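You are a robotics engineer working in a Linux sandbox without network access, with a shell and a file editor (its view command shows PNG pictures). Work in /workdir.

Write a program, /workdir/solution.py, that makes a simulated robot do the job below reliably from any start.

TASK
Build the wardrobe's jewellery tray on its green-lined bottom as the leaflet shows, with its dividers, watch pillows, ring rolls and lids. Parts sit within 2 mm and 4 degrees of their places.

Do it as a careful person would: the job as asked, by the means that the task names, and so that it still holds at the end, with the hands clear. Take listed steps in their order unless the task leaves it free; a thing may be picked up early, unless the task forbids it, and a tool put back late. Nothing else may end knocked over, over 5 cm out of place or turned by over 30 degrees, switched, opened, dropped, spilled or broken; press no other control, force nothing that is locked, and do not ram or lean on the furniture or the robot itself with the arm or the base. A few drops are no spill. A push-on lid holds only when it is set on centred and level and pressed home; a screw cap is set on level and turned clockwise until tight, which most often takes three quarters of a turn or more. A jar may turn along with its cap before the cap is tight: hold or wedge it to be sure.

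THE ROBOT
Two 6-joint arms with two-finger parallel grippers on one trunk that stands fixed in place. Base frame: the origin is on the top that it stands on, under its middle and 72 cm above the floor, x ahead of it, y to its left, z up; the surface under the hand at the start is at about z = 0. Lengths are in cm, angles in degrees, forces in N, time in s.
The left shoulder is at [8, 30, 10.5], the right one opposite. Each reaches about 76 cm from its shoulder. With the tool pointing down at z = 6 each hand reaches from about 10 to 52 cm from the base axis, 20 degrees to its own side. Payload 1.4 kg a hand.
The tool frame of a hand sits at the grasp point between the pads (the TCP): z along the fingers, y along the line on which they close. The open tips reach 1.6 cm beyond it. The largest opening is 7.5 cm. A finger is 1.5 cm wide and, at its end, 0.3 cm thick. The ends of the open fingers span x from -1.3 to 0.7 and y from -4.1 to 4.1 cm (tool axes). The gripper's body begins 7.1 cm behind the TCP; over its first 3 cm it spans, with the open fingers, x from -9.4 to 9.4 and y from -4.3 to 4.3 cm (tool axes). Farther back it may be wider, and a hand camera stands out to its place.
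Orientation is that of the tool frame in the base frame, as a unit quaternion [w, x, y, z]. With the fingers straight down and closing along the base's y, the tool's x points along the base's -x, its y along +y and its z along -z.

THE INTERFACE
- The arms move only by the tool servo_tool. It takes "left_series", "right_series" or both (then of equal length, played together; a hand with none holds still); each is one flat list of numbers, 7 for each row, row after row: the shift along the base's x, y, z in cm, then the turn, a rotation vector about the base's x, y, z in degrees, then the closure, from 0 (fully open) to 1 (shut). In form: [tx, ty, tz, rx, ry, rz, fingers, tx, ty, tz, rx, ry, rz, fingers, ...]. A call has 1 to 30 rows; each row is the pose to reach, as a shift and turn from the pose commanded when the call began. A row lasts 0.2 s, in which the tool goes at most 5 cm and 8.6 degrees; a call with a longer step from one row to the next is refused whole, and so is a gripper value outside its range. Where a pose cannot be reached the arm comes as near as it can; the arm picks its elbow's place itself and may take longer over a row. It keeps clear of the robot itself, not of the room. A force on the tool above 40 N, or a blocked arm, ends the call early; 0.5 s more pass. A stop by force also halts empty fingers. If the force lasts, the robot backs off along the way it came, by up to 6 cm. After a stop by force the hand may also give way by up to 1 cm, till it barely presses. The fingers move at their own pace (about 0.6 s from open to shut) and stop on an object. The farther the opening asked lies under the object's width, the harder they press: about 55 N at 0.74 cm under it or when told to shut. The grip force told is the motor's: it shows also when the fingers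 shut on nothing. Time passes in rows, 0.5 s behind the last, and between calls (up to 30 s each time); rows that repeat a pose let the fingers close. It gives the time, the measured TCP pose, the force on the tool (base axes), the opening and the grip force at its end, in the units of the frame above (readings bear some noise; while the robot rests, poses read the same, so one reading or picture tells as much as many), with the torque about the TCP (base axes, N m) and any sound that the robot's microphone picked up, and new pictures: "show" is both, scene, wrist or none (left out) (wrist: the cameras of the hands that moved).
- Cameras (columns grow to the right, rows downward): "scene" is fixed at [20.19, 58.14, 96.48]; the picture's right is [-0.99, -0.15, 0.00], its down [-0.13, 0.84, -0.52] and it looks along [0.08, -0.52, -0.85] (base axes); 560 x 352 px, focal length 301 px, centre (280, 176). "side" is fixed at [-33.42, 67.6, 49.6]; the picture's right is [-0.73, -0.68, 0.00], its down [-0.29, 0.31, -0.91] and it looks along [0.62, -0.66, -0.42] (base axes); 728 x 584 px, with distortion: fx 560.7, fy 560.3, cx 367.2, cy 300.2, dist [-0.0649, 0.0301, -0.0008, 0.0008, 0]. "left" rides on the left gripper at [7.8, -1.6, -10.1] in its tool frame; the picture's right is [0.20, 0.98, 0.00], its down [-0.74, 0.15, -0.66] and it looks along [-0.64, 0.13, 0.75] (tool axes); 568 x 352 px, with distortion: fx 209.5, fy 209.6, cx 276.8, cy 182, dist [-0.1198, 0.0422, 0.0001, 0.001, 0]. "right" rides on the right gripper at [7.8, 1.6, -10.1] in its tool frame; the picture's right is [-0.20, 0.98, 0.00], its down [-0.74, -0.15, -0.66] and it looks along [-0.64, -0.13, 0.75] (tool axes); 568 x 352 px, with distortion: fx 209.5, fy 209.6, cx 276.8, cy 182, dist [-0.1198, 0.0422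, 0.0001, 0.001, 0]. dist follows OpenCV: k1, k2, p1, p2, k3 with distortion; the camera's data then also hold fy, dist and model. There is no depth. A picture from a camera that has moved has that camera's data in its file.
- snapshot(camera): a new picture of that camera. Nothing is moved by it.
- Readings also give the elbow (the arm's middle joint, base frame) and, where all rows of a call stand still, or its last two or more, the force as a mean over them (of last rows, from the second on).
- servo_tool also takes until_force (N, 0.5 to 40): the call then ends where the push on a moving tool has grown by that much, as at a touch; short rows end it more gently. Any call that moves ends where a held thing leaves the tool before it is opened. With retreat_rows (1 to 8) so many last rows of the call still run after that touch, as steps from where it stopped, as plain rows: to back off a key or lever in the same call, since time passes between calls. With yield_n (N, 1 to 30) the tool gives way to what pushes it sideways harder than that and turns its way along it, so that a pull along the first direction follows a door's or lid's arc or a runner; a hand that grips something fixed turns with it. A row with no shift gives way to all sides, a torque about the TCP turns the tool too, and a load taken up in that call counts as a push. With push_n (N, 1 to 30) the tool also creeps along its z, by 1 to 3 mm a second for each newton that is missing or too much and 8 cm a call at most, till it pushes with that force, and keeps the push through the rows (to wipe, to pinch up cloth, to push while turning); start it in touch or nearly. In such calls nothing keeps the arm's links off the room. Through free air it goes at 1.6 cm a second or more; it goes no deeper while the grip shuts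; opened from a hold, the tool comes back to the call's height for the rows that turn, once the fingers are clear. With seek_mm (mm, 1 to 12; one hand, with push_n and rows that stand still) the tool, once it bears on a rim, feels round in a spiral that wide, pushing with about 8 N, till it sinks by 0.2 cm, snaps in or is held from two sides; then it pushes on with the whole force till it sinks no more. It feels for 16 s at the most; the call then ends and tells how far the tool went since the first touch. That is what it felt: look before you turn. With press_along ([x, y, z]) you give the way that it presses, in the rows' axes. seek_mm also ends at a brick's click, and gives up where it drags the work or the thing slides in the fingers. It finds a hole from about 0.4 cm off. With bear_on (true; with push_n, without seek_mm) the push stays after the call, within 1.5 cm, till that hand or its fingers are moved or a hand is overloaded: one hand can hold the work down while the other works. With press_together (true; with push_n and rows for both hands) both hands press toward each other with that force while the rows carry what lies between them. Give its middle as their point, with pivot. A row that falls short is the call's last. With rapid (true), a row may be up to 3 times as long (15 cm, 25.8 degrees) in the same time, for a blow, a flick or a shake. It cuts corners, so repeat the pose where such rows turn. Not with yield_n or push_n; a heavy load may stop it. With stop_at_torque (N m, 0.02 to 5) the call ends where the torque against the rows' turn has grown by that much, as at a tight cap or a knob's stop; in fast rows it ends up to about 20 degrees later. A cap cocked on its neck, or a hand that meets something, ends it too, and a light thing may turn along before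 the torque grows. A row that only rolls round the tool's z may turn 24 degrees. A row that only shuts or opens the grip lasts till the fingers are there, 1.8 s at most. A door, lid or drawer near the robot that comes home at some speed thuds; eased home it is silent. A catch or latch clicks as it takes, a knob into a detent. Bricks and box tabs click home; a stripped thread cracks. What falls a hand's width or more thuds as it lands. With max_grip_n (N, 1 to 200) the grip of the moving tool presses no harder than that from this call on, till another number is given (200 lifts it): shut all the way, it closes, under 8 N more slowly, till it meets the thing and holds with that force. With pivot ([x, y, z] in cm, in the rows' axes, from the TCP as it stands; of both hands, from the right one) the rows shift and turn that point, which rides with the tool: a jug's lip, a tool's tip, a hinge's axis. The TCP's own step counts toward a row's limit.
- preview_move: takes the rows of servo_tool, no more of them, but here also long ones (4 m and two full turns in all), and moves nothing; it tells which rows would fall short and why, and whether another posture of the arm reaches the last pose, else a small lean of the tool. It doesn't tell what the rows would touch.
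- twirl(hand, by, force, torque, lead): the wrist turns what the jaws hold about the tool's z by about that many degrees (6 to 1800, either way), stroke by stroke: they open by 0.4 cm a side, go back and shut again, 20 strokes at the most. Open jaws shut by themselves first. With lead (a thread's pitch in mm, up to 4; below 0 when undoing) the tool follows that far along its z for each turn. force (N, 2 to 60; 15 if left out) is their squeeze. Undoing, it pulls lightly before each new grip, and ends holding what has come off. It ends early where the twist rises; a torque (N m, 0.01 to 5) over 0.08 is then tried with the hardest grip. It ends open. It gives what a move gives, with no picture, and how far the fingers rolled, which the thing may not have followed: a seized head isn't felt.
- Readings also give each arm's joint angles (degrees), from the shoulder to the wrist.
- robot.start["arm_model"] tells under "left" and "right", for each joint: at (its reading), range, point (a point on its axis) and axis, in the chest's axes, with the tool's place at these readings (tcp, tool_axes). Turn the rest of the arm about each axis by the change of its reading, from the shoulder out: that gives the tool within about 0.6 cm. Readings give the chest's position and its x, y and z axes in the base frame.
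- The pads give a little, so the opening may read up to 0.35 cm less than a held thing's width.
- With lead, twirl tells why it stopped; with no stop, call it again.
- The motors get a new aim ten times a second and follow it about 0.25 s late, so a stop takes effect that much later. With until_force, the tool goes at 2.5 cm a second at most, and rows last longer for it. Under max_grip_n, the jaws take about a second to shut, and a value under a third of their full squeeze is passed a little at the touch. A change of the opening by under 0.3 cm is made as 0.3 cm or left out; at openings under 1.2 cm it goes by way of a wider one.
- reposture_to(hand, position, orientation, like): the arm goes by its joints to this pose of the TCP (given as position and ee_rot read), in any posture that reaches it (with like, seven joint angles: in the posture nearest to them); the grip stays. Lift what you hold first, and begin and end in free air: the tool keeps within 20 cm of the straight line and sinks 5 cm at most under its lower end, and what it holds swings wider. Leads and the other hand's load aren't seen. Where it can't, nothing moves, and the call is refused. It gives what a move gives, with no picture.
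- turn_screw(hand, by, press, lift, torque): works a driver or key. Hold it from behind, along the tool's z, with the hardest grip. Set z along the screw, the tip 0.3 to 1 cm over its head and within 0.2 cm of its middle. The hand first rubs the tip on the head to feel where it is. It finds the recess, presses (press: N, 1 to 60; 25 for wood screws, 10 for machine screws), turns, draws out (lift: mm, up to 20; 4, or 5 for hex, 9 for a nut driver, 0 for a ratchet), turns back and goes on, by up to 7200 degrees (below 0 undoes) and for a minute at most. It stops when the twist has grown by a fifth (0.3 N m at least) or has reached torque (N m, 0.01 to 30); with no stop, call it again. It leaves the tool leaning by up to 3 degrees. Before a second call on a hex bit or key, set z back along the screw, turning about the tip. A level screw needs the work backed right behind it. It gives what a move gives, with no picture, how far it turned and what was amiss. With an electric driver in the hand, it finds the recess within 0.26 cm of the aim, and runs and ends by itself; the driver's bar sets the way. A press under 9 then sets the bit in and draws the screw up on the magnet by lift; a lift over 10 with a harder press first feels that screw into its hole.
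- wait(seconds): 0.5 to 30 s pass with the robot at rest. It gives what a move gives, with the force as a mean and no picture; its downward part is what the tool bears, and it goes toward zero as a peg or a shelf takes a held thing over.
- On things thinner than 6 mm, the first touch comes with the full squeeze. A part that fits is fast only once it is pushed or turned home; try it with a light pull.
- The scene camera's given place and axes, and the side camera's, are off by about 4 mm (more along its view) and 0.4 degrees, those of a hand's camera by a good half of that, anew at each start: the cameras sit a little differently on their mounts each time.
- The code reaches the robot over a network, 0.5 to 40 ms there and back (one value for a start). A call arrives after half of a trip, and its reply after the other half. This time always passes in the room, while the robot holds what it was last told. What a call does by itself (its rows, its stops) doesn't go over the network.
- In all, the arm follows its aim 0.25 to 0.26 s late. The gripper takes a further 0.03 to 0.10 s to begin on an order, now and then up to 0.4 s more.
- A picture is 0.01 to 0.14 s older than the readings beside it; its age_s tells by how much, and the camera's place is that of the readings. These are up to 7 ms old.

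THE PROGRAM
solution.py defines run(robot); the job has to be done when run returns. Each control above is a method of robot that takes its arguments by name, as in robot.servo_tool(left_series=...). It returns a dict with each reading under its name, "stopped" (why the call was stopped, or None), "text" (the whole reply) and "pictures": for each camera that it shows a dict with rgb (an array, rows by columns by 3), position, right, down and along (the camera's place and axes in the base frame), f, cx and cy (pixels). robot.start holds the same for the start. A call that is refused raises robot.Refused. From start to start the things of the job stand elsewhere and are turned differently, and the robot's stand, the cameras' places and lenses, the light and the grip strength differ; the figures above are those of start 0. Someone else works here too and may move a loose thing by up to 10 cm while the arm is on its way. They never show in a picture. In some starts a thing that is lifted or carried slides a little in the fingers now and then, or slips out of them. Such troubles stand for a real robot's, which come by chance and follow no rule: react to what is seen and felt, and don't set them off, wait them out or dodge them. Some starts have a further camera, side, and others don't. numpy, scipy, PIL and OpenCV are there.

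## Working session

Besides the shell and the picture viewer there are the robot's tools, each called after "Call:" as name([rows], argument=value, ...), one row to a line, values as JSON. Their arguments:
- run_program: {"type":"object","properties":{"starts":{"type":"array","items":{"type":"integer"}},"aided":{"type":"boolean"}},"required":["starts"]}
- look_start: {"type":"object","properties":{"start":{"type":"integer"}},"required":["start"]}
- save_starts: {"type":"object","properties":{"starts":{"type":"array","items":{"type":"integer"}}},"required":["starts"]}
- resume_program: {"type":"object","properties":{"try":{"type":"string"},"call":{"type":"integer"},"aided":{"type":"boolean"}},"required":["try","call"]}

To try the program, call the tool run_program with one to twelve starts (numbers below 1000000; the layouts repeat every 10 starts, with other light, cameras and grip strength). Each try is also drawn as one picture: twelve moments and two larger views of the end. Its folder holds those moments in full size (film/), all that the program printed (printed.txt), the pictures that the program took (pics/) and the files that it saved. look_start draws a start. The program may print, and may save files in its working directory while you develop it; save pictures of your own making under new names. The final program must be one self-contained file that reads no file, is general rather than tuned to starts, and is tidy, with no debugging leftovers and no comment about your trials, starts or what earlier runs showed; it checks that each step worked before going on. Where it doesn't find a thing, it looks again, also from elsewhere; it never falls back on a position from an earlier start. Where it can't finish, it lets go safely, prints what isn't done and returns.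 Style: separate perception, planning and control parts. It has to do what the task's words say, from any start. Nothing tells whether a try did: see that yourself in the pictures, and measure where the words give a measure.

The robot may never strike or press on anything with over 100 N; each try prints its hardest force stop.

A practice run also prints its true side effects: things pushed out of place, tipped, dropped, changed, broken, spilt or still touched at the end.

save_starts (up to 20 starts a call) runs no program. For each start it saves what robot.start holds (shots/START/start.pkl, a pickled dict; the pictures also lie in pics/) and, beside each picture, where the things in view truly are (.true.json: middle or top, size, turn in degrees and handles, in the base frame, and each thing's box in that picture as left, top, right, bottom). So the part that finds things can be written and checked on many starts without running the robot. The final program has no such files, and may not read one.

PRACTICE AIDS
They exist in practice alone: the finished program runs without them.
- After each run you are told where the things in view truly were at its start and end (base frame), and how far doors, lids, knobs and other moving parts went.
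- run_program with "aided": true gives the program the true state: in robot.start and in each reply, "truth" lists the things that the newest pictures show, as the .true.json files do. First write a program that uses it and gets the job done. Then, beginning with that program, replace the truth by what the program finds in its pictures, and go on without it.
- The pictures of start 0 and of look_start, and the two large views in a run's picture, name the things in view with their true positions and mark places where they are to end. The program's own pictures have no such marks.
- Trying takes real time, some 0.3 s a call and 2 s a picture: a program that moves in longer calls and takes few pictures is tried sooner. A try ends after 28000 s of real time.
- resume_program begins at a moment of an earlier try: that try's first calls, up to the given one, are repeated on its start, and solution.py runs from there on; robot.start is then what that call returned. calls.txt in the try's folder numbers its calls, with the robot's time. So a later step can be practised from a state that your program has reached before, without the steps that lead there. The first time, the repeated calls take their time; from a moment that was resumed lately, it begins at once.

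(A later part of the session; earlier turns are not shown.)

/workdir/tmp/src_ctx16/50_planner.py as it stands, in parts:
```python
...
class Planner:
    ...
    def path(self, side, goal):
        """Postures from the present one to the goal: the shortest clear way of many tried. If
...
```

Call:
run_program(starts=[200,201,202,203,204,205,206,207,208,209])

```text
start 200: the program ran to its end; ended at 1161 s after 471 calls; force stops 0; side effects: none; picture: runs/057_start200/film.png
truly, at the start (base frame, cm): lined tray bottom middle [24.9, -1.6, 1.2], turned -160.0 degrees; long tray wall middle [22.2, 34.3, 3.2], turned -83.0 degrees; short tray wall middle [27.6, -24.2, 3.2], turned -179.0 degrees; long divider middle [31.1, 35.4, 2.7], turned -83.0 degrees; short divider middle [27.7, -33.2, 2.7], turned 1.0 degrees; watch pillow middle [55.3, 31.2, 1.9], turned -100.0 degrees; ring roll middle [29.1, -53.5, 1.6], turned -97.0 degrees; cell lid middle [42.7, -24.0, 1.3], turned -95.0 degrees; long tray wall middle [26.6, 34.9, 3.2], turned 97.0 degrees; short tray wall middle [27.6, -28.7, 3.2], turned 1.0 degrees; long divider middle [35.6, 36.0, 2.7], turned -83.0 degrees; short divider middle [27.7, -37.7, 2.7], turned 1.0 degrees; watch pillow middle [53.1, 7.4, 1.9], turned 46.0 degrees; ring roll middle [34.7, -51.8, 1.6], turned -85.0 degrees; cell lid middle [41.3, -45.9, 1.3], turned 100.0 degrees; long board holder middle [28.9, 35.1, 1.1], turned -83.0 degrees
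truly, at the end (base frame, cm): lined tray bottom middle [24.8, -1.6, 1.2], turned -160.0 degrees; long tray wall middle [21.8, 6.8, 3.5], turned -160.0 degrees; short tray wall middle [13.2, -5.8, 3.5], turned -70.0 degrees; long divider middle [25.8, -4.3, 3.0], turned -160.0 degrees; short divider middle [20.9, -3.0, 3.0], turned 110.0 degrees; watch pillow middle [17.1, -4.5, 3.1], turned 20.0 degrees; ring roll middle [24.3, -0.3, 2.8], turned 20.0 degrees; cell lid middle [26.8, -7.0, 5.5], turned -159.0 degrees; long tray wall middle [27.9, -10.0, 3.5], turned 20.0 degrees; short tray wall middle [36.5, 2.7, 3.5], turned 110.0 degrees; long divider middle [23.8, 1.2, 3.0], turned -160.0 degrees; short divider middle [28.8, -0.1, 3.0], turned 110.0 degrees; watch pillow middle [32.5, 1.4, 3.1], turned 20.0 degrees; ring roll middle [25.3, -2.8, 2.8], turned 20.0 degrees; cell lid middle [22.9, 3.9, 5.5], turned -160.0 degrees; long board holder middle [28.8, 35.1, 1.1], turned -83.0 degrees
Trouble: the ring roll is not where it was.
The tray is built.

start 201: the program ran to its end; ended at 1211 s after 501 calls; force stops 0; side effects: none; picture: runs/057_start201/film.png
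truly, at the start (base frame, cm): lined tray bottom middle [32.5, -9.0, 1.2], turned -176.0 degrees; long tray wall middle [24.7, 20.0, 3.2], turned -97.0 degrees; short tray wall middle [30.7, -38.5, 3.2], turned 177.0 degrees; long divider middle [33.6, 18.9, 2.7], turned -97.0 degrees; short divider middle [30.3, -47.5, 2.7], turned -3.0 degrees; watch pillow middle [59.2, 19.2, 1.9], turned 81.0 degrees; ring roll middle [12.1, -47.8, 1.6], turned -161.0 degrees; cell lid middle [45.0, -41.1, 1.3], turned -83.0 degrees; long tray wall middle [12.0, 5.3, 2.3], turned 72.0 degrees; short tray wall middle [30.5, -43.0, 3.2], turned -3.0 degrees; long divider middle [38.1, 18.3, 2.7], turned -97.0 degrees; short divider middle [30.1, -52.0, 2.7], turned -3.0 degrees; watch pillow middle [57.3, 7.8, 1.9], turned -148.0 degrees; ring roll middle [13.1, -59.1, 1.6], turned -105.0 degrees; cell lid middle [25.4, -68.8, 1.3], turned 177.0 degrees; long board holder middle [31.4, 19.1, 1.1], turned -97.0 degrees
truly, at the end (base frame, cm): lined tray bottom middle [32.6, -9.0, 1.2], turned -176.0 degrees; long tray wall middle [33.2, -17.9, 3.5], turned 4.0 degrees; short tray wall middle [20.2, -9.9, 3.5], turned -86.0 degrees; long divider middle [32.3, -6.1, 3.0], turned 4.0 degrees; short divider middle [28.3, -9.3, 3.0], turned 94.0 degrees; watch pillow middle [40.7, -8.4, 3.1], turned 4.0 degrees; ring roll middle [32.5, -7.6, 2.8], turned 4.0 degrees; cell lid middle [32.9, -14.7, 5.5], turned 5.0 degrees; long tray wall middle [31.9, -0.1, 3.5], turned -176.0 degrees; short tray wall middle [44.9, -8.1, 3.5], turned 94.0 degrees; long divider middle [32.8, -11.9, 3.0], turned 4.0 degrees; short divider middle [36.7, -8.7, 3.0], turned 94.0 degrees; watch pillow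 middle [24.4, -9.6, 3.1], turned -176.0 degrees; ring roll middle [32.7, -10.2, 2.8], turned 5.0 degrees; cell lid middle [32.1, -3.2, 5.5], turned -176.0 degrees; short board holder middle [30.4, -44.9, 1.1], turned -92.0 degrees
The tray is built.

start 202: the program ran to its end; ended at 1164 s after 487 calls; force stops 0; side effects: none; picture: runs/057_start202/film.png
truly, at the start (base frame, cm): lined tray bottom middle [31.7, 13.2, 1.2], turned -93.0 degrees; long tray wall middle [15.1, 46.5, 2.3], turned -77.0 degrees; short tray wall middle [26.5, -7.1, 3.2], turned 180.0 degrees; long divider middle [36.6, 50.1, 2.7], turned -89.0 degrees; short divider middle [26.5, -16.1, 2.7], turned 0.0 degrees; watch pillow middle [62.9, 34.3, 1.9], turned 74.0 degrees; ring roll middle [12.5, 10.3, 1.6], turned -11.0 degrees; cell lid middle [55.6, 21.5, 1.3], turned -67.0 degrees; long tray wall middle [32.1, 50.0, 3.2], turned 91.0 degrees; short tray wall middle [26.5, -11.6, 3.2], turned 0.0 degrees; long divider middle [41.1, 50.2, 2.7], turned -89.0 degrees; short divider middle [26.5, -20.6, 2.7], turned 0.0 degrees; watch pillow middle [47.8, 32.7, 1.9], turned -19.0 degrees; ring roll middle [20.8, -29.8, 1.6], turned -95.0 degrees; cell lid middle [57.0, 9.9, 1.3], turned 91.0 degrees; long board holder middle [34.4, 50.0, 1.1], turned -89.0 degrees
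truly, at the end (base frame, cm): lined tray bottom middle [31.7, 13.2, 1.2], turned -93.0 degrees; long tray wall middle [40.6, 12.7, 3.5], turned 87.0 degrees; short tray wall middle [32.4, 25.6, 3.5], turned 176.0 degrees; long divider middle [28.8, 13.4, 3.0], turned 87.0 degrees; short divider middle [31.9, 17.4, 3.0], turned 176.0 degrees; watch pillow middle [32.1, 21.4, 3.1], turned 86.0 degrees; ring roll middle [30.4, 13.3, 2.8], turned -93.0 degrees; cell lid middle [37.4, 12.8, 5.5], turned -94.0 degrees; long tray wall middle [22.8, 13.8, 3.5], turned -93.0 degrees; short tray wall middle [30.9, 0.8, 3.5], turned -4.0 degrees; long divider middle [34.6, 13.0, 3.0], turned 87.0 degrees; short divider middle [31.4, 9.0, 3.0], turned -3.0 degrees; watch pillow middle [31.1, 5.1, 3.1], turned -94.0 degrees; ring roll middle [33.0, 13.1, 2.8], turned -93.0 degrees; cell lid middle [25.8, 13.5, 5.5], turned 87.0 degrees; long board holder middle [34.3, 50.0, 1.1], turned -89.0 degrees
truly, parts that move: brown sample box right back ear turns from 90 (shut) to 0 (open) degrees: 0 at the start, 0 to 0 on the way, 0 at the end
Trouble: the watch pillow is not where it was.
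The tray is built.

start 203: the program ran to its end; ended at 1068 s after 453 calls; force stops 0; side effects: none; picture: runs/057_start203/film.png
truly, at the start (base frame, cm): lined tray bottom middle [28.9, -22.8, 1.2], turned -91.0 degrees; long tray wall middle [55.6, 9.7, 2.3], turned -87.0 degrees; short tray wall middle [22.4, -45.0, 3.2], turned -171.0 degrees; long divider middle [19.7, 9.1, 2.7], turned -102.0 degrees; short divider middle [23.8, -53.9, 2.7], turned 9.0 degrees; watch pillow middle [41.3, 14.2, 1.9], turned 116.0 degrees; ring roll middle [3.1, -48.2, 1.6], turned -49.0 degrees; cell lid middle [47.7, -25.2, 1.3], turned 75.0 degrees; long tray wall middle [15.3, 10.1, 3.2], turned 78.0 degrees; short tray wall middle [23.1, -49.5, 3.2], turned 9.0 degrees; long divider middle [24.1, 8.2, 2.7], turned -102.0 degrees; short divider middle [24.5, -58.3, 2.7], turned 9.0 degrees; watch pillow middle [4.6, -10.7, 1.9], turned 170.0 degrees; ring roll middle [24.2, -71.1, 1.6], turned -33.0 degrees; cell lid middle [37.6, -45.4, 1.3], turned -86.0 degrees; short board holder middle [23.5, -51.7, 1.1], turned -81.0 degrees
truly, at the end (base frame, cm): lined tray bottom middle [28.9, -22.9, 1.2], turned -91.0 degrees; long tray wall middle [20.0, -22.8, 3.5], turned -91.0 degrees; short tray wall middle [29.1, -10.5, 3.5], turned 179.0 degrees; long divider middle [31.8, -22.9, 3.0], turned -91.0 degrees; short divider middle [28.8, -27.1, 3.0], turned -1.0 degrees; watch pillow middle [28.8, -31.2, 3.1], turned -91.0 degrees; ring roll middle [30.2, -22.8, 2.8], turned 89.0 degrees; cell lid middle [23.1, -22.8, 5.5], turned 89.0 degrees; long tray wall middle [37.8, -23.0, 3.5], turned 89.0 degrees; short tray wall middle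 [28.7, -35.3, 3.5], turned -1.0 degrees; long divider middle [26.0, -22.9, 3.0], turned -91.0 degrees; short divider middle [28.9, -18.7, 3.0], turned -1.0 degrees; watch pillow middle [29.0, -14.7, 3.1], turned -91.0 degrees; ring roll middle [27.7, -23.0, 2.8], turned 89.0 degrees; cell lid middle [34.7, -23.1, 5.5], turned -91.0 degrees; short board holder middle [23.4, -51.4, 1.1], turned -81.0 degrees
The tray is built.

start 204: the program ran to its end; ended at 1256 s after 536 calls; force stops 0; side effects: none; picture: runs/057_start204/film.png
truly, at the start (base frame, cm): lined tray bottom middle [48.2, 24.6, 1.2], turned -169.0 degrees; long tray wall middle [14.0, 55.0, 3.2], turned -85.0 degrees; short tray wall middle [30.7, 2.2, 3.2], turned 176.0 degrees; long divider middle [23.0, 55.7, 2.7], turned -85.0 degrees; short divider middle [30.0, -6.7, 2.7], turned -4.0 degrees; watch pillow middle [37.9, 64.1, 1.9], turned 127.0 degrees; ring roll middle [28.4, -19.5, 1.6], turned 148.0 degrees; cell lid middle [14.1, 1.4, 1.3], turned 105.0 degrees; long tray wall middle [18.5, 55.3, 3.2], turned 95.0 degrees; short tray wall middle [30.3, -2.2, 3.2], turned -4.0 degrees; long divider middle [27.5, 56.1, 2.7], turned -85.0 degrees; short divider middle [29.7, -11.2, 2.7], turned -4.0 degrees; watch pillow middle [15.2, 19.8, 1.9], turned 97.0 degrees; ring roll middle [31.5, -27.4, 1.6], turned 20.0 degrees; cell lid middle [42.8, -10.1, 1.3], turned -93.0 degrees; leaflet middle [59.9, -10.0, 11.8], turned -90.0 degrees
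truly, at the end (base frame, cm): lined tray bottom middle [41.7, 21.2, 1.2], turned -170.0 degrees; long tray wall middle [40.0, 30.0, 3.5], turned -170.0 degrees; short tray wall middle [53.8, 23.5, 3.5], turned 100.0 degrees; long divider middle [41.1, 24.1, 3.0], turned -170.0 degrees; short divider middle [37.5, 20.5, 3.0], turned -80.0 degrees; watch pillow middle [33.5, 19.8, 3.1], turned -170.0 degrees; ring roll middle [41.4, 22.6, 2.8], turned -170.0 degrees; cell lid middle [40.6, 27.0, 5.5], turned 10.0 degrees; long tray wall middle [43.3, 12.5, 3.5], turned 10.0 degrees; short tray wall middle [29.4, 19.0, 3.5], turned -80.0 degrees; long divider middle [42.1, 18.4, 3.0], turned -170.0 degrees; short divider middle [45.8, 22.0, 3.0], turned -80.0 degrees; watch pillow middle [49.7, 22.8, 3.1], turned 10.0 degrees; ring roll middle [41.9, 20.0, 2.8], turned 10.0 degrees; cell lid middle [42.7, 15.6, 5.5], turned -169.0 degrees; long board holder middle [20.7, 55.5, 1.1], turned -85.0 degrees
Trouble: the lid is not where it was.
The tray is built.

start 205: the program ran to its end; ended at 1195 s after 504 calls; force stops 0; side effects: none; picture: runs/057_start205/film.png
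truly, at the start (base frame, cm): lined tray bottom middle [31.9, 22.5, 1.2], turned -91.0 degrees; long tray wall middle [22.3, 54.4, 3.2], turned -87.0 degrees; short tray wall middle [36.0, -2.6, 3.2], turned 154.0 degrees; long divider middle [31.2, 54.9, 2.7], turned -87.0 degrees; short divider middle [32.0, -10.7, 2.7], turned -26.0 degrees; watch pillow middle [56.2, 55.5, 1.9], turned -123.0 degrees; ring roll middle [16.1, 16.5, 1.6], turned -71.0 degrees; cell lid middle [54.0, 25.8, 1.3], turned 145.0 degrees; long tray wall middle [5.8, 53.2, 2.3], turned 45.0 degrees; short tray wall middle [34.0, -6.6, 3.2], turned -26.0 degrees; long divider middle [35.7, 55.1, 2.7], turned -87.0 degrees; short divider middle [30.1, -14.7, 2.7], turned -26.0 degrees; watch pillow middle [53.5, 35.9, 1.9], turned -76.0 degrees; ring roll middle [21.2, -26.4, 1.6], turned 171.0 degrees; cell lid middle [41.5, -28.6, 1.3], turned 71.0 degrees; short board holder middle [33.0, -8.6, 1.1], turned -116.0 degrees
truly, at the end (base frame, cm): lined tray bottom middle [32.0, 22.5, 1.2], turned -91.0 degrees; long tray wall middle [40.9, 22.3, 3.5], turned 89.0 degrees; short tray wall middle [32.2, 34.9, 3.5], turned 179.0 degrees; long divider middle [34.8, 22.4, 3.0], turned 89.0 degrees; short divider middle [32.0, 26.7, 3.0], turned -1.0 degrees; watch pillow middle [31.7, 14.3, 3.1], turned 88.0 degrees; ring roll middle [30.8, 22.6, 2.8], turned -91.0 degrees; cell lid middle [26.2, 22.5, 5.5], turned 89.0 degrees; long tray wall middle [23.1, 22.6, 3.5], turned -91.0 degrees; short tray wall middle [31.7, 10.0, 3.5], turned -1.0 degrees; long divider middle [29.0, 22.5, 3.0], turned 89.0 degrees; short divider middle [31.9, 18.2, 3.0], turned -1.0 degrees; watch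 pillow middle [32.1, 30.6, 3.1], turned -91.0 degrees; ring roll middle [33.3, 22.5, 2.8], turned 89.0 degrees; cell lid middle [37.8, 22.3, 5.5], turned -91.0 degrees; long board holder middle [28.9, 54.7, 1.1], turned -87.0 degrees
The tray is built.

start 206: the program ran to its end; ended at 1506 s after 619 calls; force stops 0; side effects: none; picture: runs/057_start206/film.png
truly, at the start (base frame, cm): lined tray bottom middle [33.1, 22.5, 1.2], turned -90.0 degrees; long tray wall middle [4.0, 63.7, 0.6], turned -107.0 degrees; short tray wall middle [18.2, -0.2, 3.2], turned -162.0 degrees; long divider middle [17.1, 53.4, 2.7], turned -113.0 degrees; short divider middle [20.9, -8.8, 2.7], turned 18.0 degrees; watch pillow middle [51.7, 55.1, 1.9], turned 94.0 degrees; ring roll middle [7.6, 14.4, 1.6], turned -151.0 degrees; cell lid middle [44.7, 2.5, 1.3], turned -92.0 degrees; long tray wall middle [13.0, 55.2, 3.2], turned 67.0 degrees; short tray wall middle [19.6, -4.5, 3.2], turned 18.0 degrees; long divider middle [21.3, 51.7, 2.7], turned -113.0 degrees; short divider middle [22.3, -13.1, 2.7], turned 18.0 degrees; watch pillow middle [49.8, 42.2, 1.9], turned 2.0 degrees; ring roll middle [40.4, -23.4, 1.6], turned -69.0 degrees; cell lid middle [36.0, -8.7, 1.3], turned -77.0 degrees; short board holder middle [20.2, -6.7, 1.1], turned -72.0 degrees
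truly, at the end (base frame, cm): lined tray bottom middle [33.0, 22.5, 1.2], turned -90.0 degrees; long tray wall middle [41.9, 22.5, 3.5], turned 90.0 degrees; short tray wall middle [33.0, 34.9, 3.5], turned 180.0 degrees; long divider middle [30.1, 22.5, 3.0], turned 90.0 degrees; short divider middle [33.0, 26.7, 3.0], turned 180.0 degrees; watch pillow middle [33.0, 30.8, 3.1], turned 90.0 degrees; ring roll middle [34.3, 22.4, 2.8], turned 90.0 degrees; cell lid middle [38.8, 22.4, 5.5], turned -90.0 degrees; long tray wall middle [24.1, 22.5, 3.5], turned -90.0 degrees; short tray wall middle [32.9, 10.1, 3.5], turned 0.0 degrees; long divider middle [35.9, 22.5, 3.0], turned 90.0 degrees; short divider middle [33.0, 18.3, 3.0], turned 180.0 degrees; watch pillow middle [32.9, 14.3, 3.1], turned -90.0 degrees; ring roll middle [31.8, 22.5, 2.8], turned 90.0 degrees; cell lid middle [27.2, 22.5, 5.5], turned -90.0 degrees; long board holder middle [15.2, 54.3, 1.1], turned -113.0 degrees
Trouble: the left arm was stopped: stopped in row 8 (left hand): the held thing left the tool; the commanded pose is now the measured one.
Trouble: a watch pillow is missing.
Trouble: a watch pillow is missing.
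The tray is built.

start 207: the program ran to its end; ended at 1195 s after 523 calls; force stops 0; side effects: none; picture: runs/057_start207/film.png
truly, at the start (base frame, cm): lined tray bottom middle [40.6, 27.2, 1.2], turned 5.0 degrees; long tray wall middle [24.4, 55.3, 3.2], turned -91.0 degrees; short tray wall middle [30.1, 2.6, 3.2], turned -177.0 degrees; long divider middle [33.4, 55.2, 2.7], turned -91.0 degrees; short divider middle [30.5, -6.4, 2.7], turned 3.0 degrees; watch pillow middle [47.4, 43.9, 1.9], turned -162.0 degrees; ring roll middle [12.5, 7.3, 1.6], turned -129.0 degrees; cell lid middle [43.5, 3.0, 1.3], turned -90.0 degrees; long tray wall middle [4.4, 46.9, 2.3], turned 143.0 degrees; short tray wall middle [30.3, -1.9, 3.2], turned 3.0 degrees; long divider middle [37.9, 55.1, 2.7], turned -91.0 degrees; short divider middle [30.7, -10.9, 2.7], turned 3.0 degrees; watch pillow middle [57.0, 56.4, 1.9], turned -31.0 degrees; ring roll middle [28.3, -30.1, 1.6], turned -122.0 degrees; cell lid middle [34.6, -21.2, 1.3], turned -179.0 degrees; long board holder middle [31.2, 55.2, 1.1], turned -91.0 degrees
truly, at the end (base frame, cm): lined tray bottom middle [38.4, 25.7, 1.2], turned 6.0 degrees; long tray wall middle [37.4, 34.5, 3.5], turned -174.0 degrees; short tray wall middle [26.1, 24.3, 3.5], turned -84.0 degrees; long divider middle [38.1, 28.6, 3.0], turned -174.0 degrees; short divider middle [34.2, 25.2, 3.0], turned -84.0 degrees; watch pillow middle [30.3, 24.8, 3.1], turned -173.0 degrees; ring roll middle [38.4, 27.0, 2.8], turned 6.0 degrees; cell lid middle [37.8, 31.4, 5.5], turned -174.0 degrees; long tray wall middle [39.4, 16.8, 3.5], turned 6.0 degrees; short tray wall middle [50.8, 27.1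, 3.5], turned 96.0 degrees; long divider middle [38.7, 22.8, 3.0], turned -174.0 degrees; short divider middle [42.6, 26.2, 3.0], turned -84.0 degrees; watch pillow middle [46.5, 26.6, 3.1], turned 6.0 degrees; ring roll middle [38.6, 24.4, 2.8], turned 6.0 degrees; cell lid middle [39.0, 20.0, 5.5], turned -173.0 degrees; long board holder middle [31.0, 55.2, 1.1], turned -90.0 degrees
The tray is built.

start 208: the program ran to its end; ended at 1223 s after 523 calls; force stops 0; side effects: none; picture: runs/057_start208/film.png
truly, at the start (base frame, cm): lined tray bottom middle [26.5, 22.7, 1.2], turned 86.0 degrees; long tray wall middle [8.7, 52.5, 2.3], turned 55.0 degrees; short tray wall middle [25.9, 2.3, 3.2], turned -176.0 degrees; long divider middle [31.0, 56.9, 2.7], turned -98.0 degrees; short divider middle [26.4, -6.7, 2.7], turned 4.0 degrees; watch pillow middle [43.2, 55.2, 1.9], turned -92.0 degrees; ring roll middle [30.9, -23.0, 1.6], turned -39.0 degrees; cell lid middle [43.5, 3.0, 1.3], turned -90.0 degrees; long tray wall middle [53.4, 37.3, 2.3], turned 96.0 degrees; short tray wall middle [26.2, -2.2, 3.2], turned 4.0 degrees; long divider middle [35.4, 56.2, 2.7], turned -98.0 degrees; short divider middle [26.7, -11.2, 2.7], turned 4.0 degrees; watch pillow middle [60.9, 51.3, 1.9], turned -114.0 degrees; ring roll middle [41.9, -28.8, 1.6], turned -38.0 degrees; cell lid middle [43.4, -10.5, 1.3], turned -96.0 degrees; long board holder middle [28.7, 57.2, 1.1], turned -98.0 degrees
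truly, at the end (base frame, cm): lined tray bottom middle [26.5, 22.8, 1.2], turned 86.0 degrees; long tray wall middle [35.4, 22.1, 3.5], turned 86.0 degrees; short tray wall middle [27.4, 35.1, 3.5], turned 176.0 degrees; long divider middle [29.4, 22.6, 3.0], turned 86.0 degrees; short divider middle [26.2, 18.6, 3.0], turned -4.0 degrees; watch pillow middle [26.0, 14.6, 3.1], turned 86.0 degrees; ring roll middle [27.8, 22.7, 2.8], turned 86.0 degrees; cell lid middle [32.3, 22.4, 5.5], turned -94.0 degrees; long tray wall middle [17.6, 23.4, 3.5], turned -94.0 degrees; short tray wall middle [25.6, 10.4, 3.5], turned -4.0 degrees; long divider middle [23.6, 23.0, 3.0], turned 86.0 degrees; short divider middle [26.8, 26.9, 3.0], turned 176.0 degrees; watch pillow middle [27.2, 30.9, 3.1], turned -94.0 degrees; ring roll middle [25.3, 22.8, 2.8], turned 85.0 degrees; cell lid middle [20.7, 23.2, 5.5], turned -94.0 degrees; long board holder middle [28.7, 57.2, 1.1], turned -98.0 degrees
truly, parts that move: brown sample box right back ear turns from 90 (shut) to 0 (open) degrees: 0 at the start, 0 to 0 on the way, 0 at the end
Trouble: the watch pillow is not where it was.
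The tray is built.

start 209: the program ran to its end; ended at 1271 s after 540 calls; force stops 0; side effects: none; picture: runs/057_start209/film.png
truly, at the start (base frame, cm): lined tray bottom middle [29.0, 20.0, 1.2], turned 10.0 degrees; long tray wall middle [18.8, 54.4, 3.2], turned -86.0 degrees; short tray wall middle [23.7, -7.1, 3.2], turned 158.0 degrees; long divider middle [27.8, 55.1, 2.7], turned -86.0 degrees; short divider middle [20.2, -15.4, 2.7], turned -22.0 degrees; watch pillow middle [44.2, 57.1, 1.9], turned 3.0 degrees; ring roll middle [23.7, -33.7, 1.6], turned -156.0 degrees; cell lid middle [38.7, -2.1, 1.3], turned -90.0 degrees; long tray wall middle [1.6, 49.1, 2.3], turned 73.0 degrees; short tray wall middle [21.9, -11.2, 3.2], turned -22.0 degrees; long divider middle [32.3, 55.4, 2.7], turned -86.0 degrees; short divider middle [18.5, -19.6, 2.7], turned -22.0 degrees; watch pillow middle [49.4, 38.7, 1.9], turned 69.0 degrees; ring roll middle [36.7, -23.7, 1.6], turned 46.0 degrees; cell lid middle [38.6, -12.0, 1.3], turned -92.0 degrees; leaflet middle [56.3, -17.4, 11.8], turned -93.0 degrees
truly, at the end (base frame, cm): lined tray bottom middle [28.9, 20.0, 1.2], turned 10.0 degrees; long tray wall middle [30.5, 11.2, 3.5], turned 10.0 degrees; short tray wall middle [41.1, 22.3, 3.5], turned 100.0 degrees; long divider middle [29.4, 17.2, 3.0], turned -170.0 degrees; short divider middle [24.8, 19.3, 3.0], turned -80.0 degrees; watch pillow middle [37.1, 21.5, 3.1], turned 10.0 degrees; ring roll middle [28.7, 21.3, 2.8], turned 10.0 degrees; cell lid middle [27.8, 25.7, 5.5], turned -170.0 degrees; long tray wall middle [27.3, 28.8, 3.5], turned -170.0 degrees; short tray wall middle [16.7, 17.8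, 3.5], turned -80.0 degrees; long divider middle [28.4, 22.9, 3.0], turned -170.0 degrees; short divider middle [33.1, 20.8, 3.0], turned -80.0 degrees; watch pillow middle [20.8, 18.6, 3.1], turned 10.0 degrees; ring roll middle [29.2, 18.8, 2.8], turned -170.0 degrees; cell lid middle [29.9, 14.3, 5.5], turned 10.0 degrees; long board holder middle [25.4, 54.9, 1.1], turned -86.0 degrees
truly, parts that move: brown sample box right lid wing turns from 90 (shut) to 0 (open) degrees: 0 at the start, 0 to 0 on the way, 0 at the end
Trouble: a long divider does not sit in its place.
The tray is built.
```

```bash
cd /workdir; cat > tmp/e057.txt <<'E'
200: B 24.8 -1.6 1.2 -160; LW 21.8 6.8 3.5 -160; SW 13.2 -5.8 3.5 -70; LD 25.8 -4.3 3 -160; SD 20.9 -3.0 3 110; P 17.1 -4.5 3.1 20; R 24.3 -0.3 2.8 20; L 26.8 -7.0 5.5 -159; LW 27.9 -10.0 3.5 20; SW 36.5 2.7 3.5 110; LD 23.8 1.2 3 -160; SD 28.8 -0.1 3 110; P 32.5 1.4 3.1 20; R 25.3 -2.8 2.8 20; L 22.9 3.9 5.5 -160
201: B 32.6 -9.0 1.2 -176; LW 33.2 -17.9 3.5 4; SW 20.2 -9.9 3.5 -86; LD 32.3 -6.1 3 4; SD 28.3 -9.3 3 94; P 40.7 -8.4 3.1 4; R 32.5 -7.6 2.8 4; L 32.9 -14.7 5.5 5; LW 31.9 -0.1 3.5 -176; SW 44.9 -8.1 3.5 94; LD 32.8 -11.9 3 4; SD 36.7 -8.7 3 94; P 24.4 -9.6 3.1 -176; R 32.7 -10.2 2.8 5; L 32.1 -3.2 5.5 -176
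202: B 31.7 13.2 1.2 -93; LW 40.6 12.7 3.5 87; SW 32.4 25.6 3.5 176; LD 28.8 13.4 3 87; SD 31.9 17.4 3 176; P 32.1 21.4 3.1 86; R 30.4 13.3 2.8 -93; L 37.4 12.8 5.5 -94; LW 22.8 13.8 3.5 -93; SW 30.9 0.8 3.5 -4; LD 34.6 13.0 3 87; SD 31.4 9.0 3 -3; P 31.1 5.1 3.1 -94; R 33.0 13.1 2.8 -93; L 25.8 13.5 5.5 87
203: B 28.9 -22.9 1.2 -91; LW 20.0 -22.8 3.5 -91; SW 29.1 -10.5 3.5 179; LD 31.8 -22.9 3 -91; SD 28.8 -27.1 3 -1; P 28.8 -31.2 3.1 -91; R 30.2 -22.8 2.8 89; L 23.1 -22.8 5.5 89; LW 37.8 -23.0 3.5 89; SW 28.7 -35.3 3.5 -1; LD 26.0 -22.9 3 -91; SD 28.9 -18.7 3 -1; P 29.0 -14.7 3.1 -91; R 27.7 -23.0 2.8 89; L 34.7 -23.1 5.5 -91
204: B 41.7 21.2 1.2 -170; LW 40.0 30.0 3.5 -170; SW 53.8 23.5 3.5 100; LD 41.1 24.1 3 -170; SD 37.5 20.5 3 -80; P 33.5 19.8 3.1 -170; R 41.4 22.6 2.8 -170; L 40.6 27.0 5.5 10; LW 43.3 12.5 3.5 10; SW 29.4 19.0 3.5 -80; LD 42.1 18.4 3 -170; SD 45.8 22.0 3 -80; P 49.7 22.8 3.1 10; R 41.9 20.0 2.8 10; L 42.7 15.6 5.5 -169
205: B 32.0 22.5 1.2 -91; LW 40.9 22.3 3.5 89; SW 32.2 34.9 3.5 179; LD 34.8 22.4 3 89; SD 32.0 26.7 3 -1; P 31.7 14.3 3.1 88; R 30.8 22.6 2.8 -91; L 26.2 22.5 5.5 89; LW 23.1 22.6 3.5 -91; SW 31.7 10.0 3.5 -1; LD 29.0 22.5 3 89; SD 31.9 18.2 3 -1; P 32.1 30.6 3.1 -91; R 33.3 22.5 2.8 89; L 37.8 22.3 5.5 -91
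206: B 33.0 22.5 1.2 -90; LW 41.9 22.5 3.5 90; SW 33.0 34.9 3.5 180; LD 30.1 22.5 3 90; SD 33.0 26.7 3 180; P 33.0 30.8 3.1 90; R 34.3 22.4 2.8 90; L 38.8 22.4 5.5 -90; LW 24.1 22.5 3.5 -90; SW 32.9 10.1 3.5 0; LD 35.9 22.5 3 90; SD 33.0 18.3 3 180; P 32.9 14.3 3.1 -90; R 31.8 22.5 2.8 90; L 27.2 22.5 5.5 -90
207: B 38.4 25.7 1.2 6; LW 37.4 34.5 3.5 -174; SW 26.1 24.3 3.5 -84; LD 38.1 28.6 3 -174; SD 34.2 25.2 3 -84; P 30.3 24.8 3.1 -173; R 38.4 27.0 2.8 6; L 37.8 31.4 5.5 -174; LW 39.4 16.8 3.5 6; SW 50.8 27.1 3.5 96; LD 38.7 22.8 3 -174; SD 42.6 26.2 3 -84; P 46.5 26.6 3.1 6; R 38.6 24.4 2.8 6; L 39.0 20.0 5.5 -173
208: B 26.5 22.8 1.2 86; LW 35.4 22.1 3.5 86; SW 27.4 35.1 3.5 176; LD 29.4 22.6 3 86; SD 26.2 18.6 3 -4; P 26.0 14.6 3.1 86; R 27.8 22.7 2.8 86; L 32.3 22.4 5.5 -94; LW 17.6 23.4 3.5 -94; SW 25.6 10.4 3.5 -4; LD 23.6 23.0 3 86; SD 26.8 26.9 3 176; P 27.2 30.9 3.1 -94; R 25.3 22.8 2.8 85; L 20.7 23.2 5.5 -94
209: B 28.9 20.0 1.2 10; LW 30.5 11.2 3.5 10; SW 41.1 22.3 3.5 100; LD 29.4 17.2 3 -170; SD 24.8 19.3 3 -80; P 37.1 21.5 3.1 10; R 28.7 21.3 2.8 10; L 27.8 25.7 5.5 -170; LW 27.3 28.8 3.5 -170; SW 16.7 17.8 3.5 -80; LD 28.4 22.9 3 -170; SD 33.1 20.8 3 -80; P 20.8 18.6 3.1 10; R 29.2 18.8 2.8 -170; L 29.9 14.3 5.5 10
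E
cat > tmp/e053.txt <<'E'
190: B 24.8 -1.6 1.2 -160; LW 21.7 6.8 3.5 -160; SW 13.1 -5.8 3.5 -70; LD 25.8 -4.3 3 -160; SD 20.8 -3.0 3 110; P 17.0 -4.3 3.1 20; R 25.2 -2.8 2.8 21; L 26.8 -7.0 5.5 -160; LW 27.9 -9.9 3.5 20; SW 36.5 2.6 3.5 110; LD 23.8 1.2 3 -160; SD 28.8 -0.1 3 110; P 32.6 1.2 3.1 20; R 24.5 -0.3 2.8 20; L 22.7 3.9 5.5 -160
191: B 32.5 -9.0 1.2 -176; LW 33.1 -17.9 3.5 4; SW 20.1 -9.8 3.5 -86; LD 32.2 -6.1 3 4; SD 28.3 -9.3 3 94; P 40.7 -8.4 3.1 4; R 32.6 -10.3 2.8 4; L 32.8 -14.8 5.5 4; LW 31.8 -0.1 3.5 -176; SW 44.8 -8.1 3.5 94; LD 32.6 -11.9 3 4; SD 36.7 -8.7 3 94; P 24.3 -9.5 3.1 -176; R 32.4 -7.7 2.8 4; L 32.0 -3.2 5.5 -176
192: B 31.7 13.2 1.2 -93; LW 40.6 12.7 3.5 87; SW 32.4 25.6 3.5 177; LD 28.7 13.4 3 87; SD 31.9 17.4 3 177; P 31.1 5.1 3.1 86; R 30.4 13.3 2.8 -93; L 25.8 13.5 5.5 -93; LW 22.8 13.7 3.5 -93; SW 30.9 0.8 3.5 -3; LD 34.5 13.0 3 87; SD 31.4 9.0 3 -3; P 32.1 21.4 3.1 -92; R 33.0 13.2 2.8 -93; L 37.5 12.8 5.5 87
193: B 28.9 -22.8 1.2 -91; LW 20.0 -22.7 3.5 -91; SW 29.0 -10.4 3.5 179; LD 31.8 -22.9 3 -91; SD 28.8 -27.0 3 -1; P 28.9 -31.0 3.1 -91; R 30.2 -22.8 2.8 89; L 23.1 -22.7 5.5 89; LW 37.8 -23.0 3.5 89; SW 28.7 -35.2 3.5 -1; LD 26.0 -22.8 3 -91; SD 28.9 -18.6 3 -1; P 29.0 -14.5 3.1 -91; R 27.7 -22.7 2.8 89; L 34.7 -23.0 5.5 -91
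195: B 31.9 22.5 1.2 -91; LW 40.8 22.3 3.5 89; SW 32.1 34.9 3.5 179; LD 34.9 22.4 3 89; SD 32.0 26.7 3 -1; P 31.9 14.3 3.1 89; R 33.2 22.4 2.8 -91; L 26.2 22.6 5.5 88; LW 23.0 22.6 3.5 -91; SW 31.8 10.1 3.5 -1; LD 29.1 22.5 3 89; SD 31.9 18.3 3 -1; P 32.0 30.6 3.1 -91; R 30.6 22.4 2.8 89; L 37.8 22.5 5.5 -91
196: B 33.1 22.5 1.2 -90; LW 42.0 22.5 3.5 90; SW 33.0 35.0 3.5 180; LD 35.9 22.5 3 90; SD 33.0 26.7 3 180; P 32.9 30.8 3.1 90; R 34.3 22.6 2.8 90; L 27.2 22.5 5.5 -90; LW 24.1 22.6 3.5 -90; SW 33.0 10.2 3.5 0; LD 30.1 22.5 3 90; SD 33.0 18.4 3 180; P 33.0 14.4 3.1 -91; R 31.8 22.5 2.8 90; L 38.8 22.5 5.5 90
197: B 38.3 25.6 1.2 6; LW 37.3 34.5 3.5 -174; SW 26.0 24.3 3.5 -84; LD 38.0 28.6 3 -174; SD 34.1 25.2 3 -84; P 30.2 24.8 3.1 -174; R 38.2 26.9 2.8 6; L 37.7 31.4 5.5 -174; LW 39.3 16.8 3.5 6; SW 50.6 27.1 3.5 96; LD 38.6 22.8 3 -174; SD 42.5 26.2 3 -84; P 46.5 26.7 3.1 6; R 38.4 24.4 2.8 6; L 39.0 20.0 5.5 -173
198: B 26.5 22.7 1.2 86; LW 35.4 22.1 3.5 86; SW 27.4 35.1 3.5 176; LD 29.5 22.5 3 86; SD 26.3 18.5 3 -4; P 26.0 14.5 3.1 86; R 27.9 22.6 2.8 86; L 32.3 22.3 5.5 -94; LW 17.6 23.4 3.5 -94; SW 25.7 10.3 3.5 -4; LD 23.7 22.9 3 86; SD 26.9 26.9 3 176; P 27.2 31.0 3.1 -94; R 25.3 22.8 2.8 86; L 20.7 23.2 5.5 -94
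199: B 28.9 20.0 1.2 10; LW 30.5 11.2 3.5 10; SW 41.1 22.3 3.5 100; LD 29.4 17.2 3 -170; SD 24.8 19.3 3 -80; P 37.1 21.5 3.1 10; R 28.7 21.3 2.8 10; L 27.9 25.8 5.5 -170; LW 27.3 28.8 3.5 -170; SW 16.7 17.9 3.5 -80; LD 28.4 22.9 3 -170; SD 33.0 20.8 3 -80; P 20.8 18.6 3.1 10; R 29.2 18.8 2.8 -170; L 29.9 14.3 5.5 10
E
python dev/chk.py tmp/e057.txt; echo; python dev/chk.py tmp/e053.txt; cmp solution.py runs/057_start209/solution.py && echo "solution.py is the one that ran"
```

```text
200 14 parts; worst P 0.16 P 0.13 R 0.11 ; worst turn 1.0
201 14 parts; worst R 0.13 R 0.10 L 0.08 ; worst turn 0.8
202 14 parts; worst L 0.15 P 0.11 P 0.08 ; worst turn 0.5
203 14 parts; worst R 0.15 L 0.14 R 0.12 ; worst turn 0.2
204 14 parts; worst L 0.10 P 0.10 R 0.10 ; worst turn 0.5
205 14 parts; worst R 0.17 P 0.11 L 0.11 ; worst turn 0.9
206 14 parts; worst L 0.11 R 0.10 P 0.10 ; worst turn 0.1
207 14 parts; worst R 0.14 SW 0.07 L 0.06 ; worst turn 0.5
208 14 parts; worst P 0.11 R 0.10 P 0.10 ; worst turn 0.8
209 14 parts; worst P 0.12 L 0.09 LW 0.08 ; worst turn 0.4

190 14 parts; worst R 0.15 L 0.15 P 0.11 ; worst turn 1.0
191 14 parts; worst L 0.10 L 0.07 P 0.07 ; worst turn 0.0
192 14 parts; worst L 0.12 L 0.12 P 0.11 ; worst turn 1.4
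193 14 parts; worst R 0.15 P 0.14 P 0.12 ; worst turn 0.2
195 14 parts; worst L 0.15 R 0.12 P 0.10 ; worst turn 1.2
196 14 parts; worst P 0.17 L 0.11 SW 0.09 ; worst turn 0.9
197 14 parts; worst P 0.14 P 0.09 L 0.08 ; worst turn 0.5
198 14 parts; worst L 0.14 P 0.13 LW 0.10 ; worst turn 0.0
199 14 parts; worst P 0.13 L 0.10 L 0.09 ; worst turn 0.2
solution.py is the one that ran
```

View /workdir/runs/057_start206/film.png

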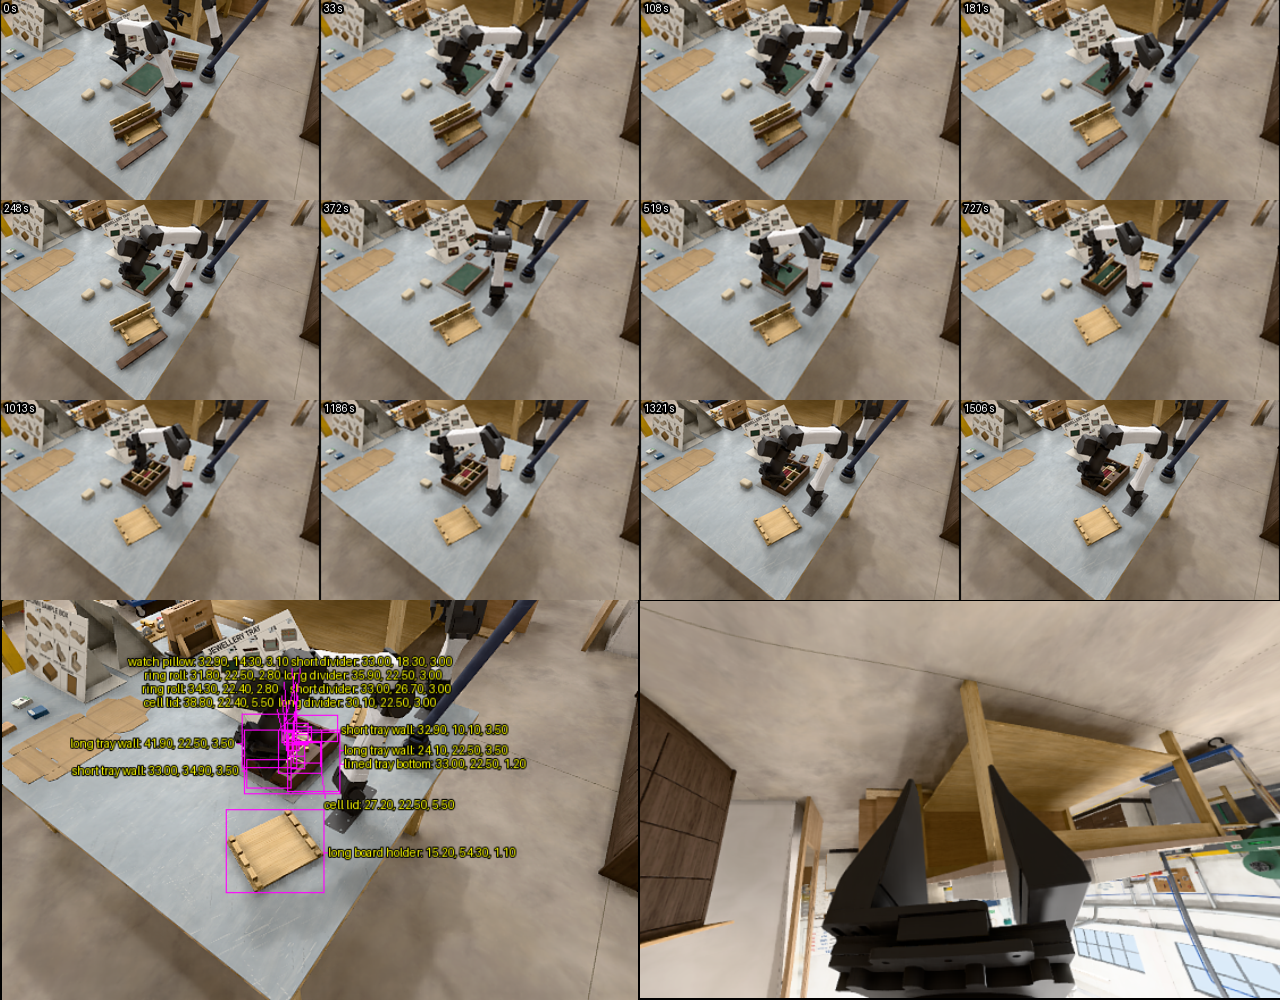

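```bash
cd /workdir; awk '$2>1120 && $2<1420 && $4=="snapshot"{printf "%s@%s ", $1,$2}' runs/057_start206/calls.txt; echo; ls runs/057_start206/pics/*.png | tail -75 | xargs -n1 basename | tr '\n' ' '
```

```text
459@1123.8 463@1133.8 465@1136.9 467@1140.5 469@1143.3 472@1148.3 474@1151.7 476@1155.4 478@1158.5 481@1172.1 487@1185.6 489@1189.0 491@1193.8 498@1206.5 500@1209.2 503@1215.6 505@1219.5 506@1219.6 508@1233.7 511@1240.8 513@1243.9 516@1250.3 519@1259.5 521@1263.8 523@1266.7 529@1309.6 531@1312.9 533@1316.5 535@1320.8 536@1320.9 538@1331.1 540@1335.0 542@1338.4 544@1341.1 546@1343.9 549@1349.5 551@1354.1 553@1357.7 555@1360.8 558@1374.3 563@1382.2 565@1385.6 567@1390.4 570@1398.2 572@1402.1 574@1405.5 576@1408.5 579@1413.1 581@1416.4 
477_left.png 479_left.png 481_left.png 483_left.png 485_left.png 488_left.png 490_left.png 492_left.png 494_left.png 497_left.png 502_left.png 504_left.png 507_left.png 511_left.png 513_left.png 515_left.png 517_left.png 520_left.png 522_left.png 524_left.png 526_left.png 529_left.png 536_left.png 538_left.png 540_left.png 547_left.png 549_left.png 552_left.png 554_scene.png 555_side.png 557_left.png 560_left.png 562_left.png 565_left.png 568_right.png 570_right.png 572_right.png 579_left.png 581_left.png 583_left.png 585_scene.png 586_side.png 588_left.png 590_left.png 592_left.png 594_left.png 596_left.png 599_left.png 601_left.png 603_left.png 605_left.png 608_left.png 613_left.png 615_left.png 618_left.png 621_left.png 623_left.png 625_left.png 627_left.png 630_left.png 632_left.png 634_left.png 636_left.png 639_left.png 644_left.png 646_left.png 648_left.png 650_left.png 652_left.png 656_left.png 658_left.png 660_left.png 662_left.png 665_left.png 670_left.png 
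```

```bash
cd /workdir; python - <<'E'
import cv2,numpy as np
d='runs/057_start206/pics/'
fs=['536_left','547_left','549_left','552_left','554_scene','579_left','588_left','592_left','670_left']
ims=[]
for f in fs:
    im=cv2.resize(cv2.imread(d+f+'.png'),(500,310)); cv2.putText(im,f,(5,20),0,.7,(0,255,255),2); ims.append(im)
cv2.imwrite('tmp/a.png',np.vstack([np.hstack(ims[i:i+3]) for i in range(0,9,3)]))
E
```

```text
(no output)
```

View /workdir/tmp/a.png

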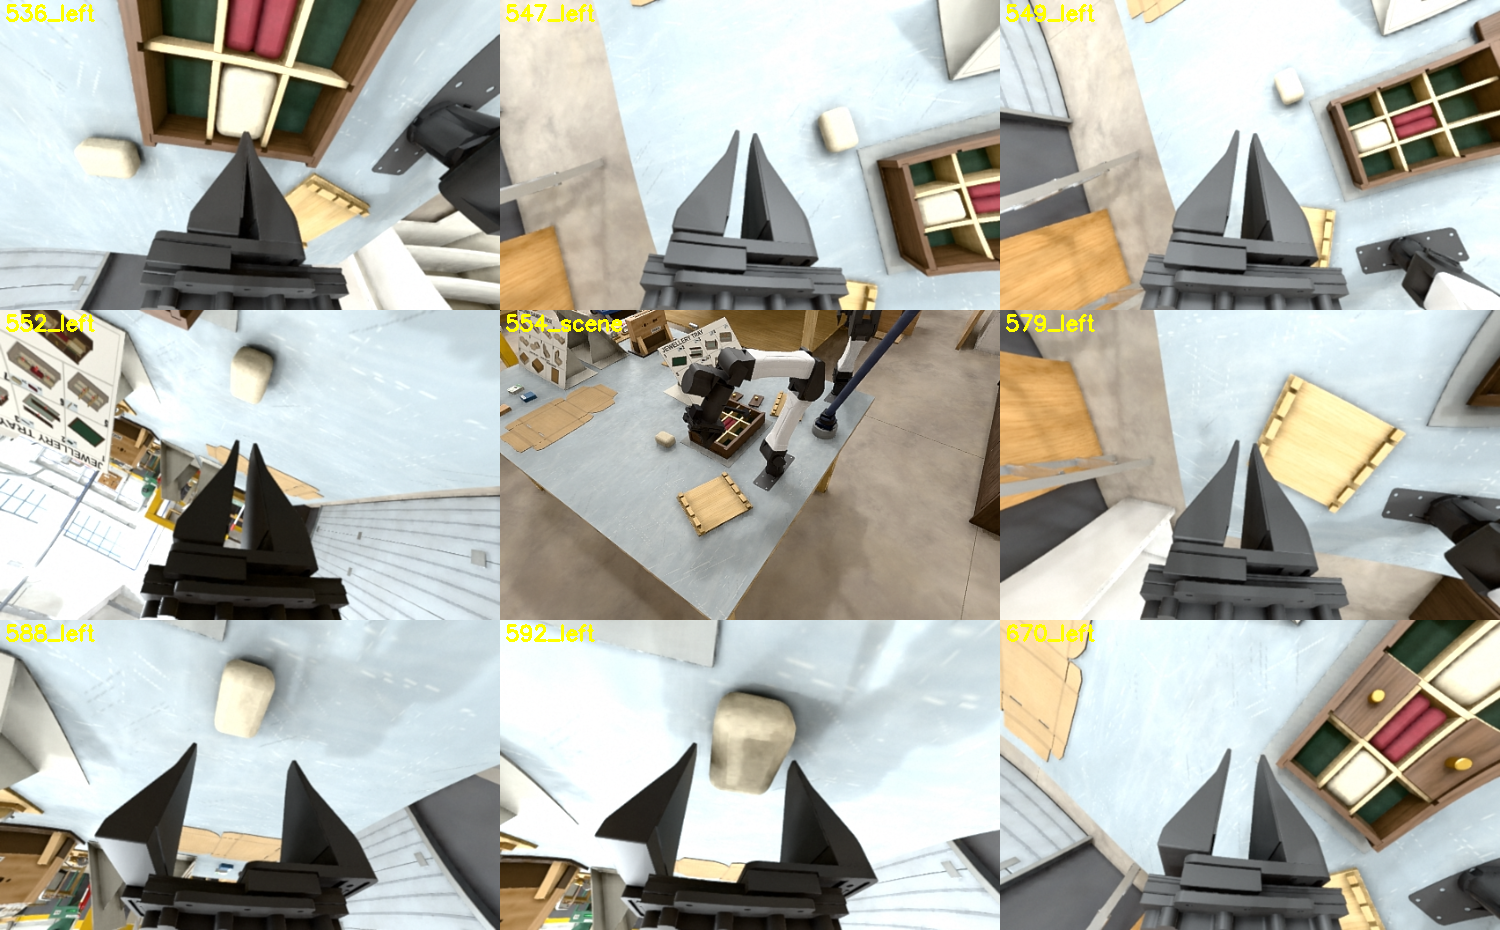

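```bash
cd /workdir; for s in 200 202 204 206 208 209; do echo $s $(ls runs/057_start$s/pics/*scene.png | xargs -n1 basename); done; python - <<'E'
import cv2,numpy as np,glob,os
ims=[]
for run in ('057_start206','057_start209'):
    fs=sorted(glob.glob('runs/%s/pics/*.png'%run)); i=[k for k,f in enumerate(fs) if 'scene' in f and int(os.path.basename(f)[:3])>20][0]
    for f in fs[i-6:i]:
        im=cv2.resize(cv2.imread(f),(500,310)); cv2.putText(im,run[-3:]+' '+os.path.basename(f),(5,20),0,.7,(0,200,255),2); ims.append(im)
cv2.imwrite('tmp/a.png',np.vstack([np.hstack(ims[i:i+3]) for i in range(0,12,3)]))
E
```

```text
200 000_scene.png 007_scene.png 339_scene.png
202 000_scene.png 005_scene.png 399_scene.png
204 000_scene.png 007_scene.png 541_scene.png
206 000_scene.png 007_scene.png 114_scene.png 554_scene.png 585_scene.png
208 000_scene.png 005_scene.png 468_scene.png
209 000_scene.png 007_scene.png 592_scene.png
```

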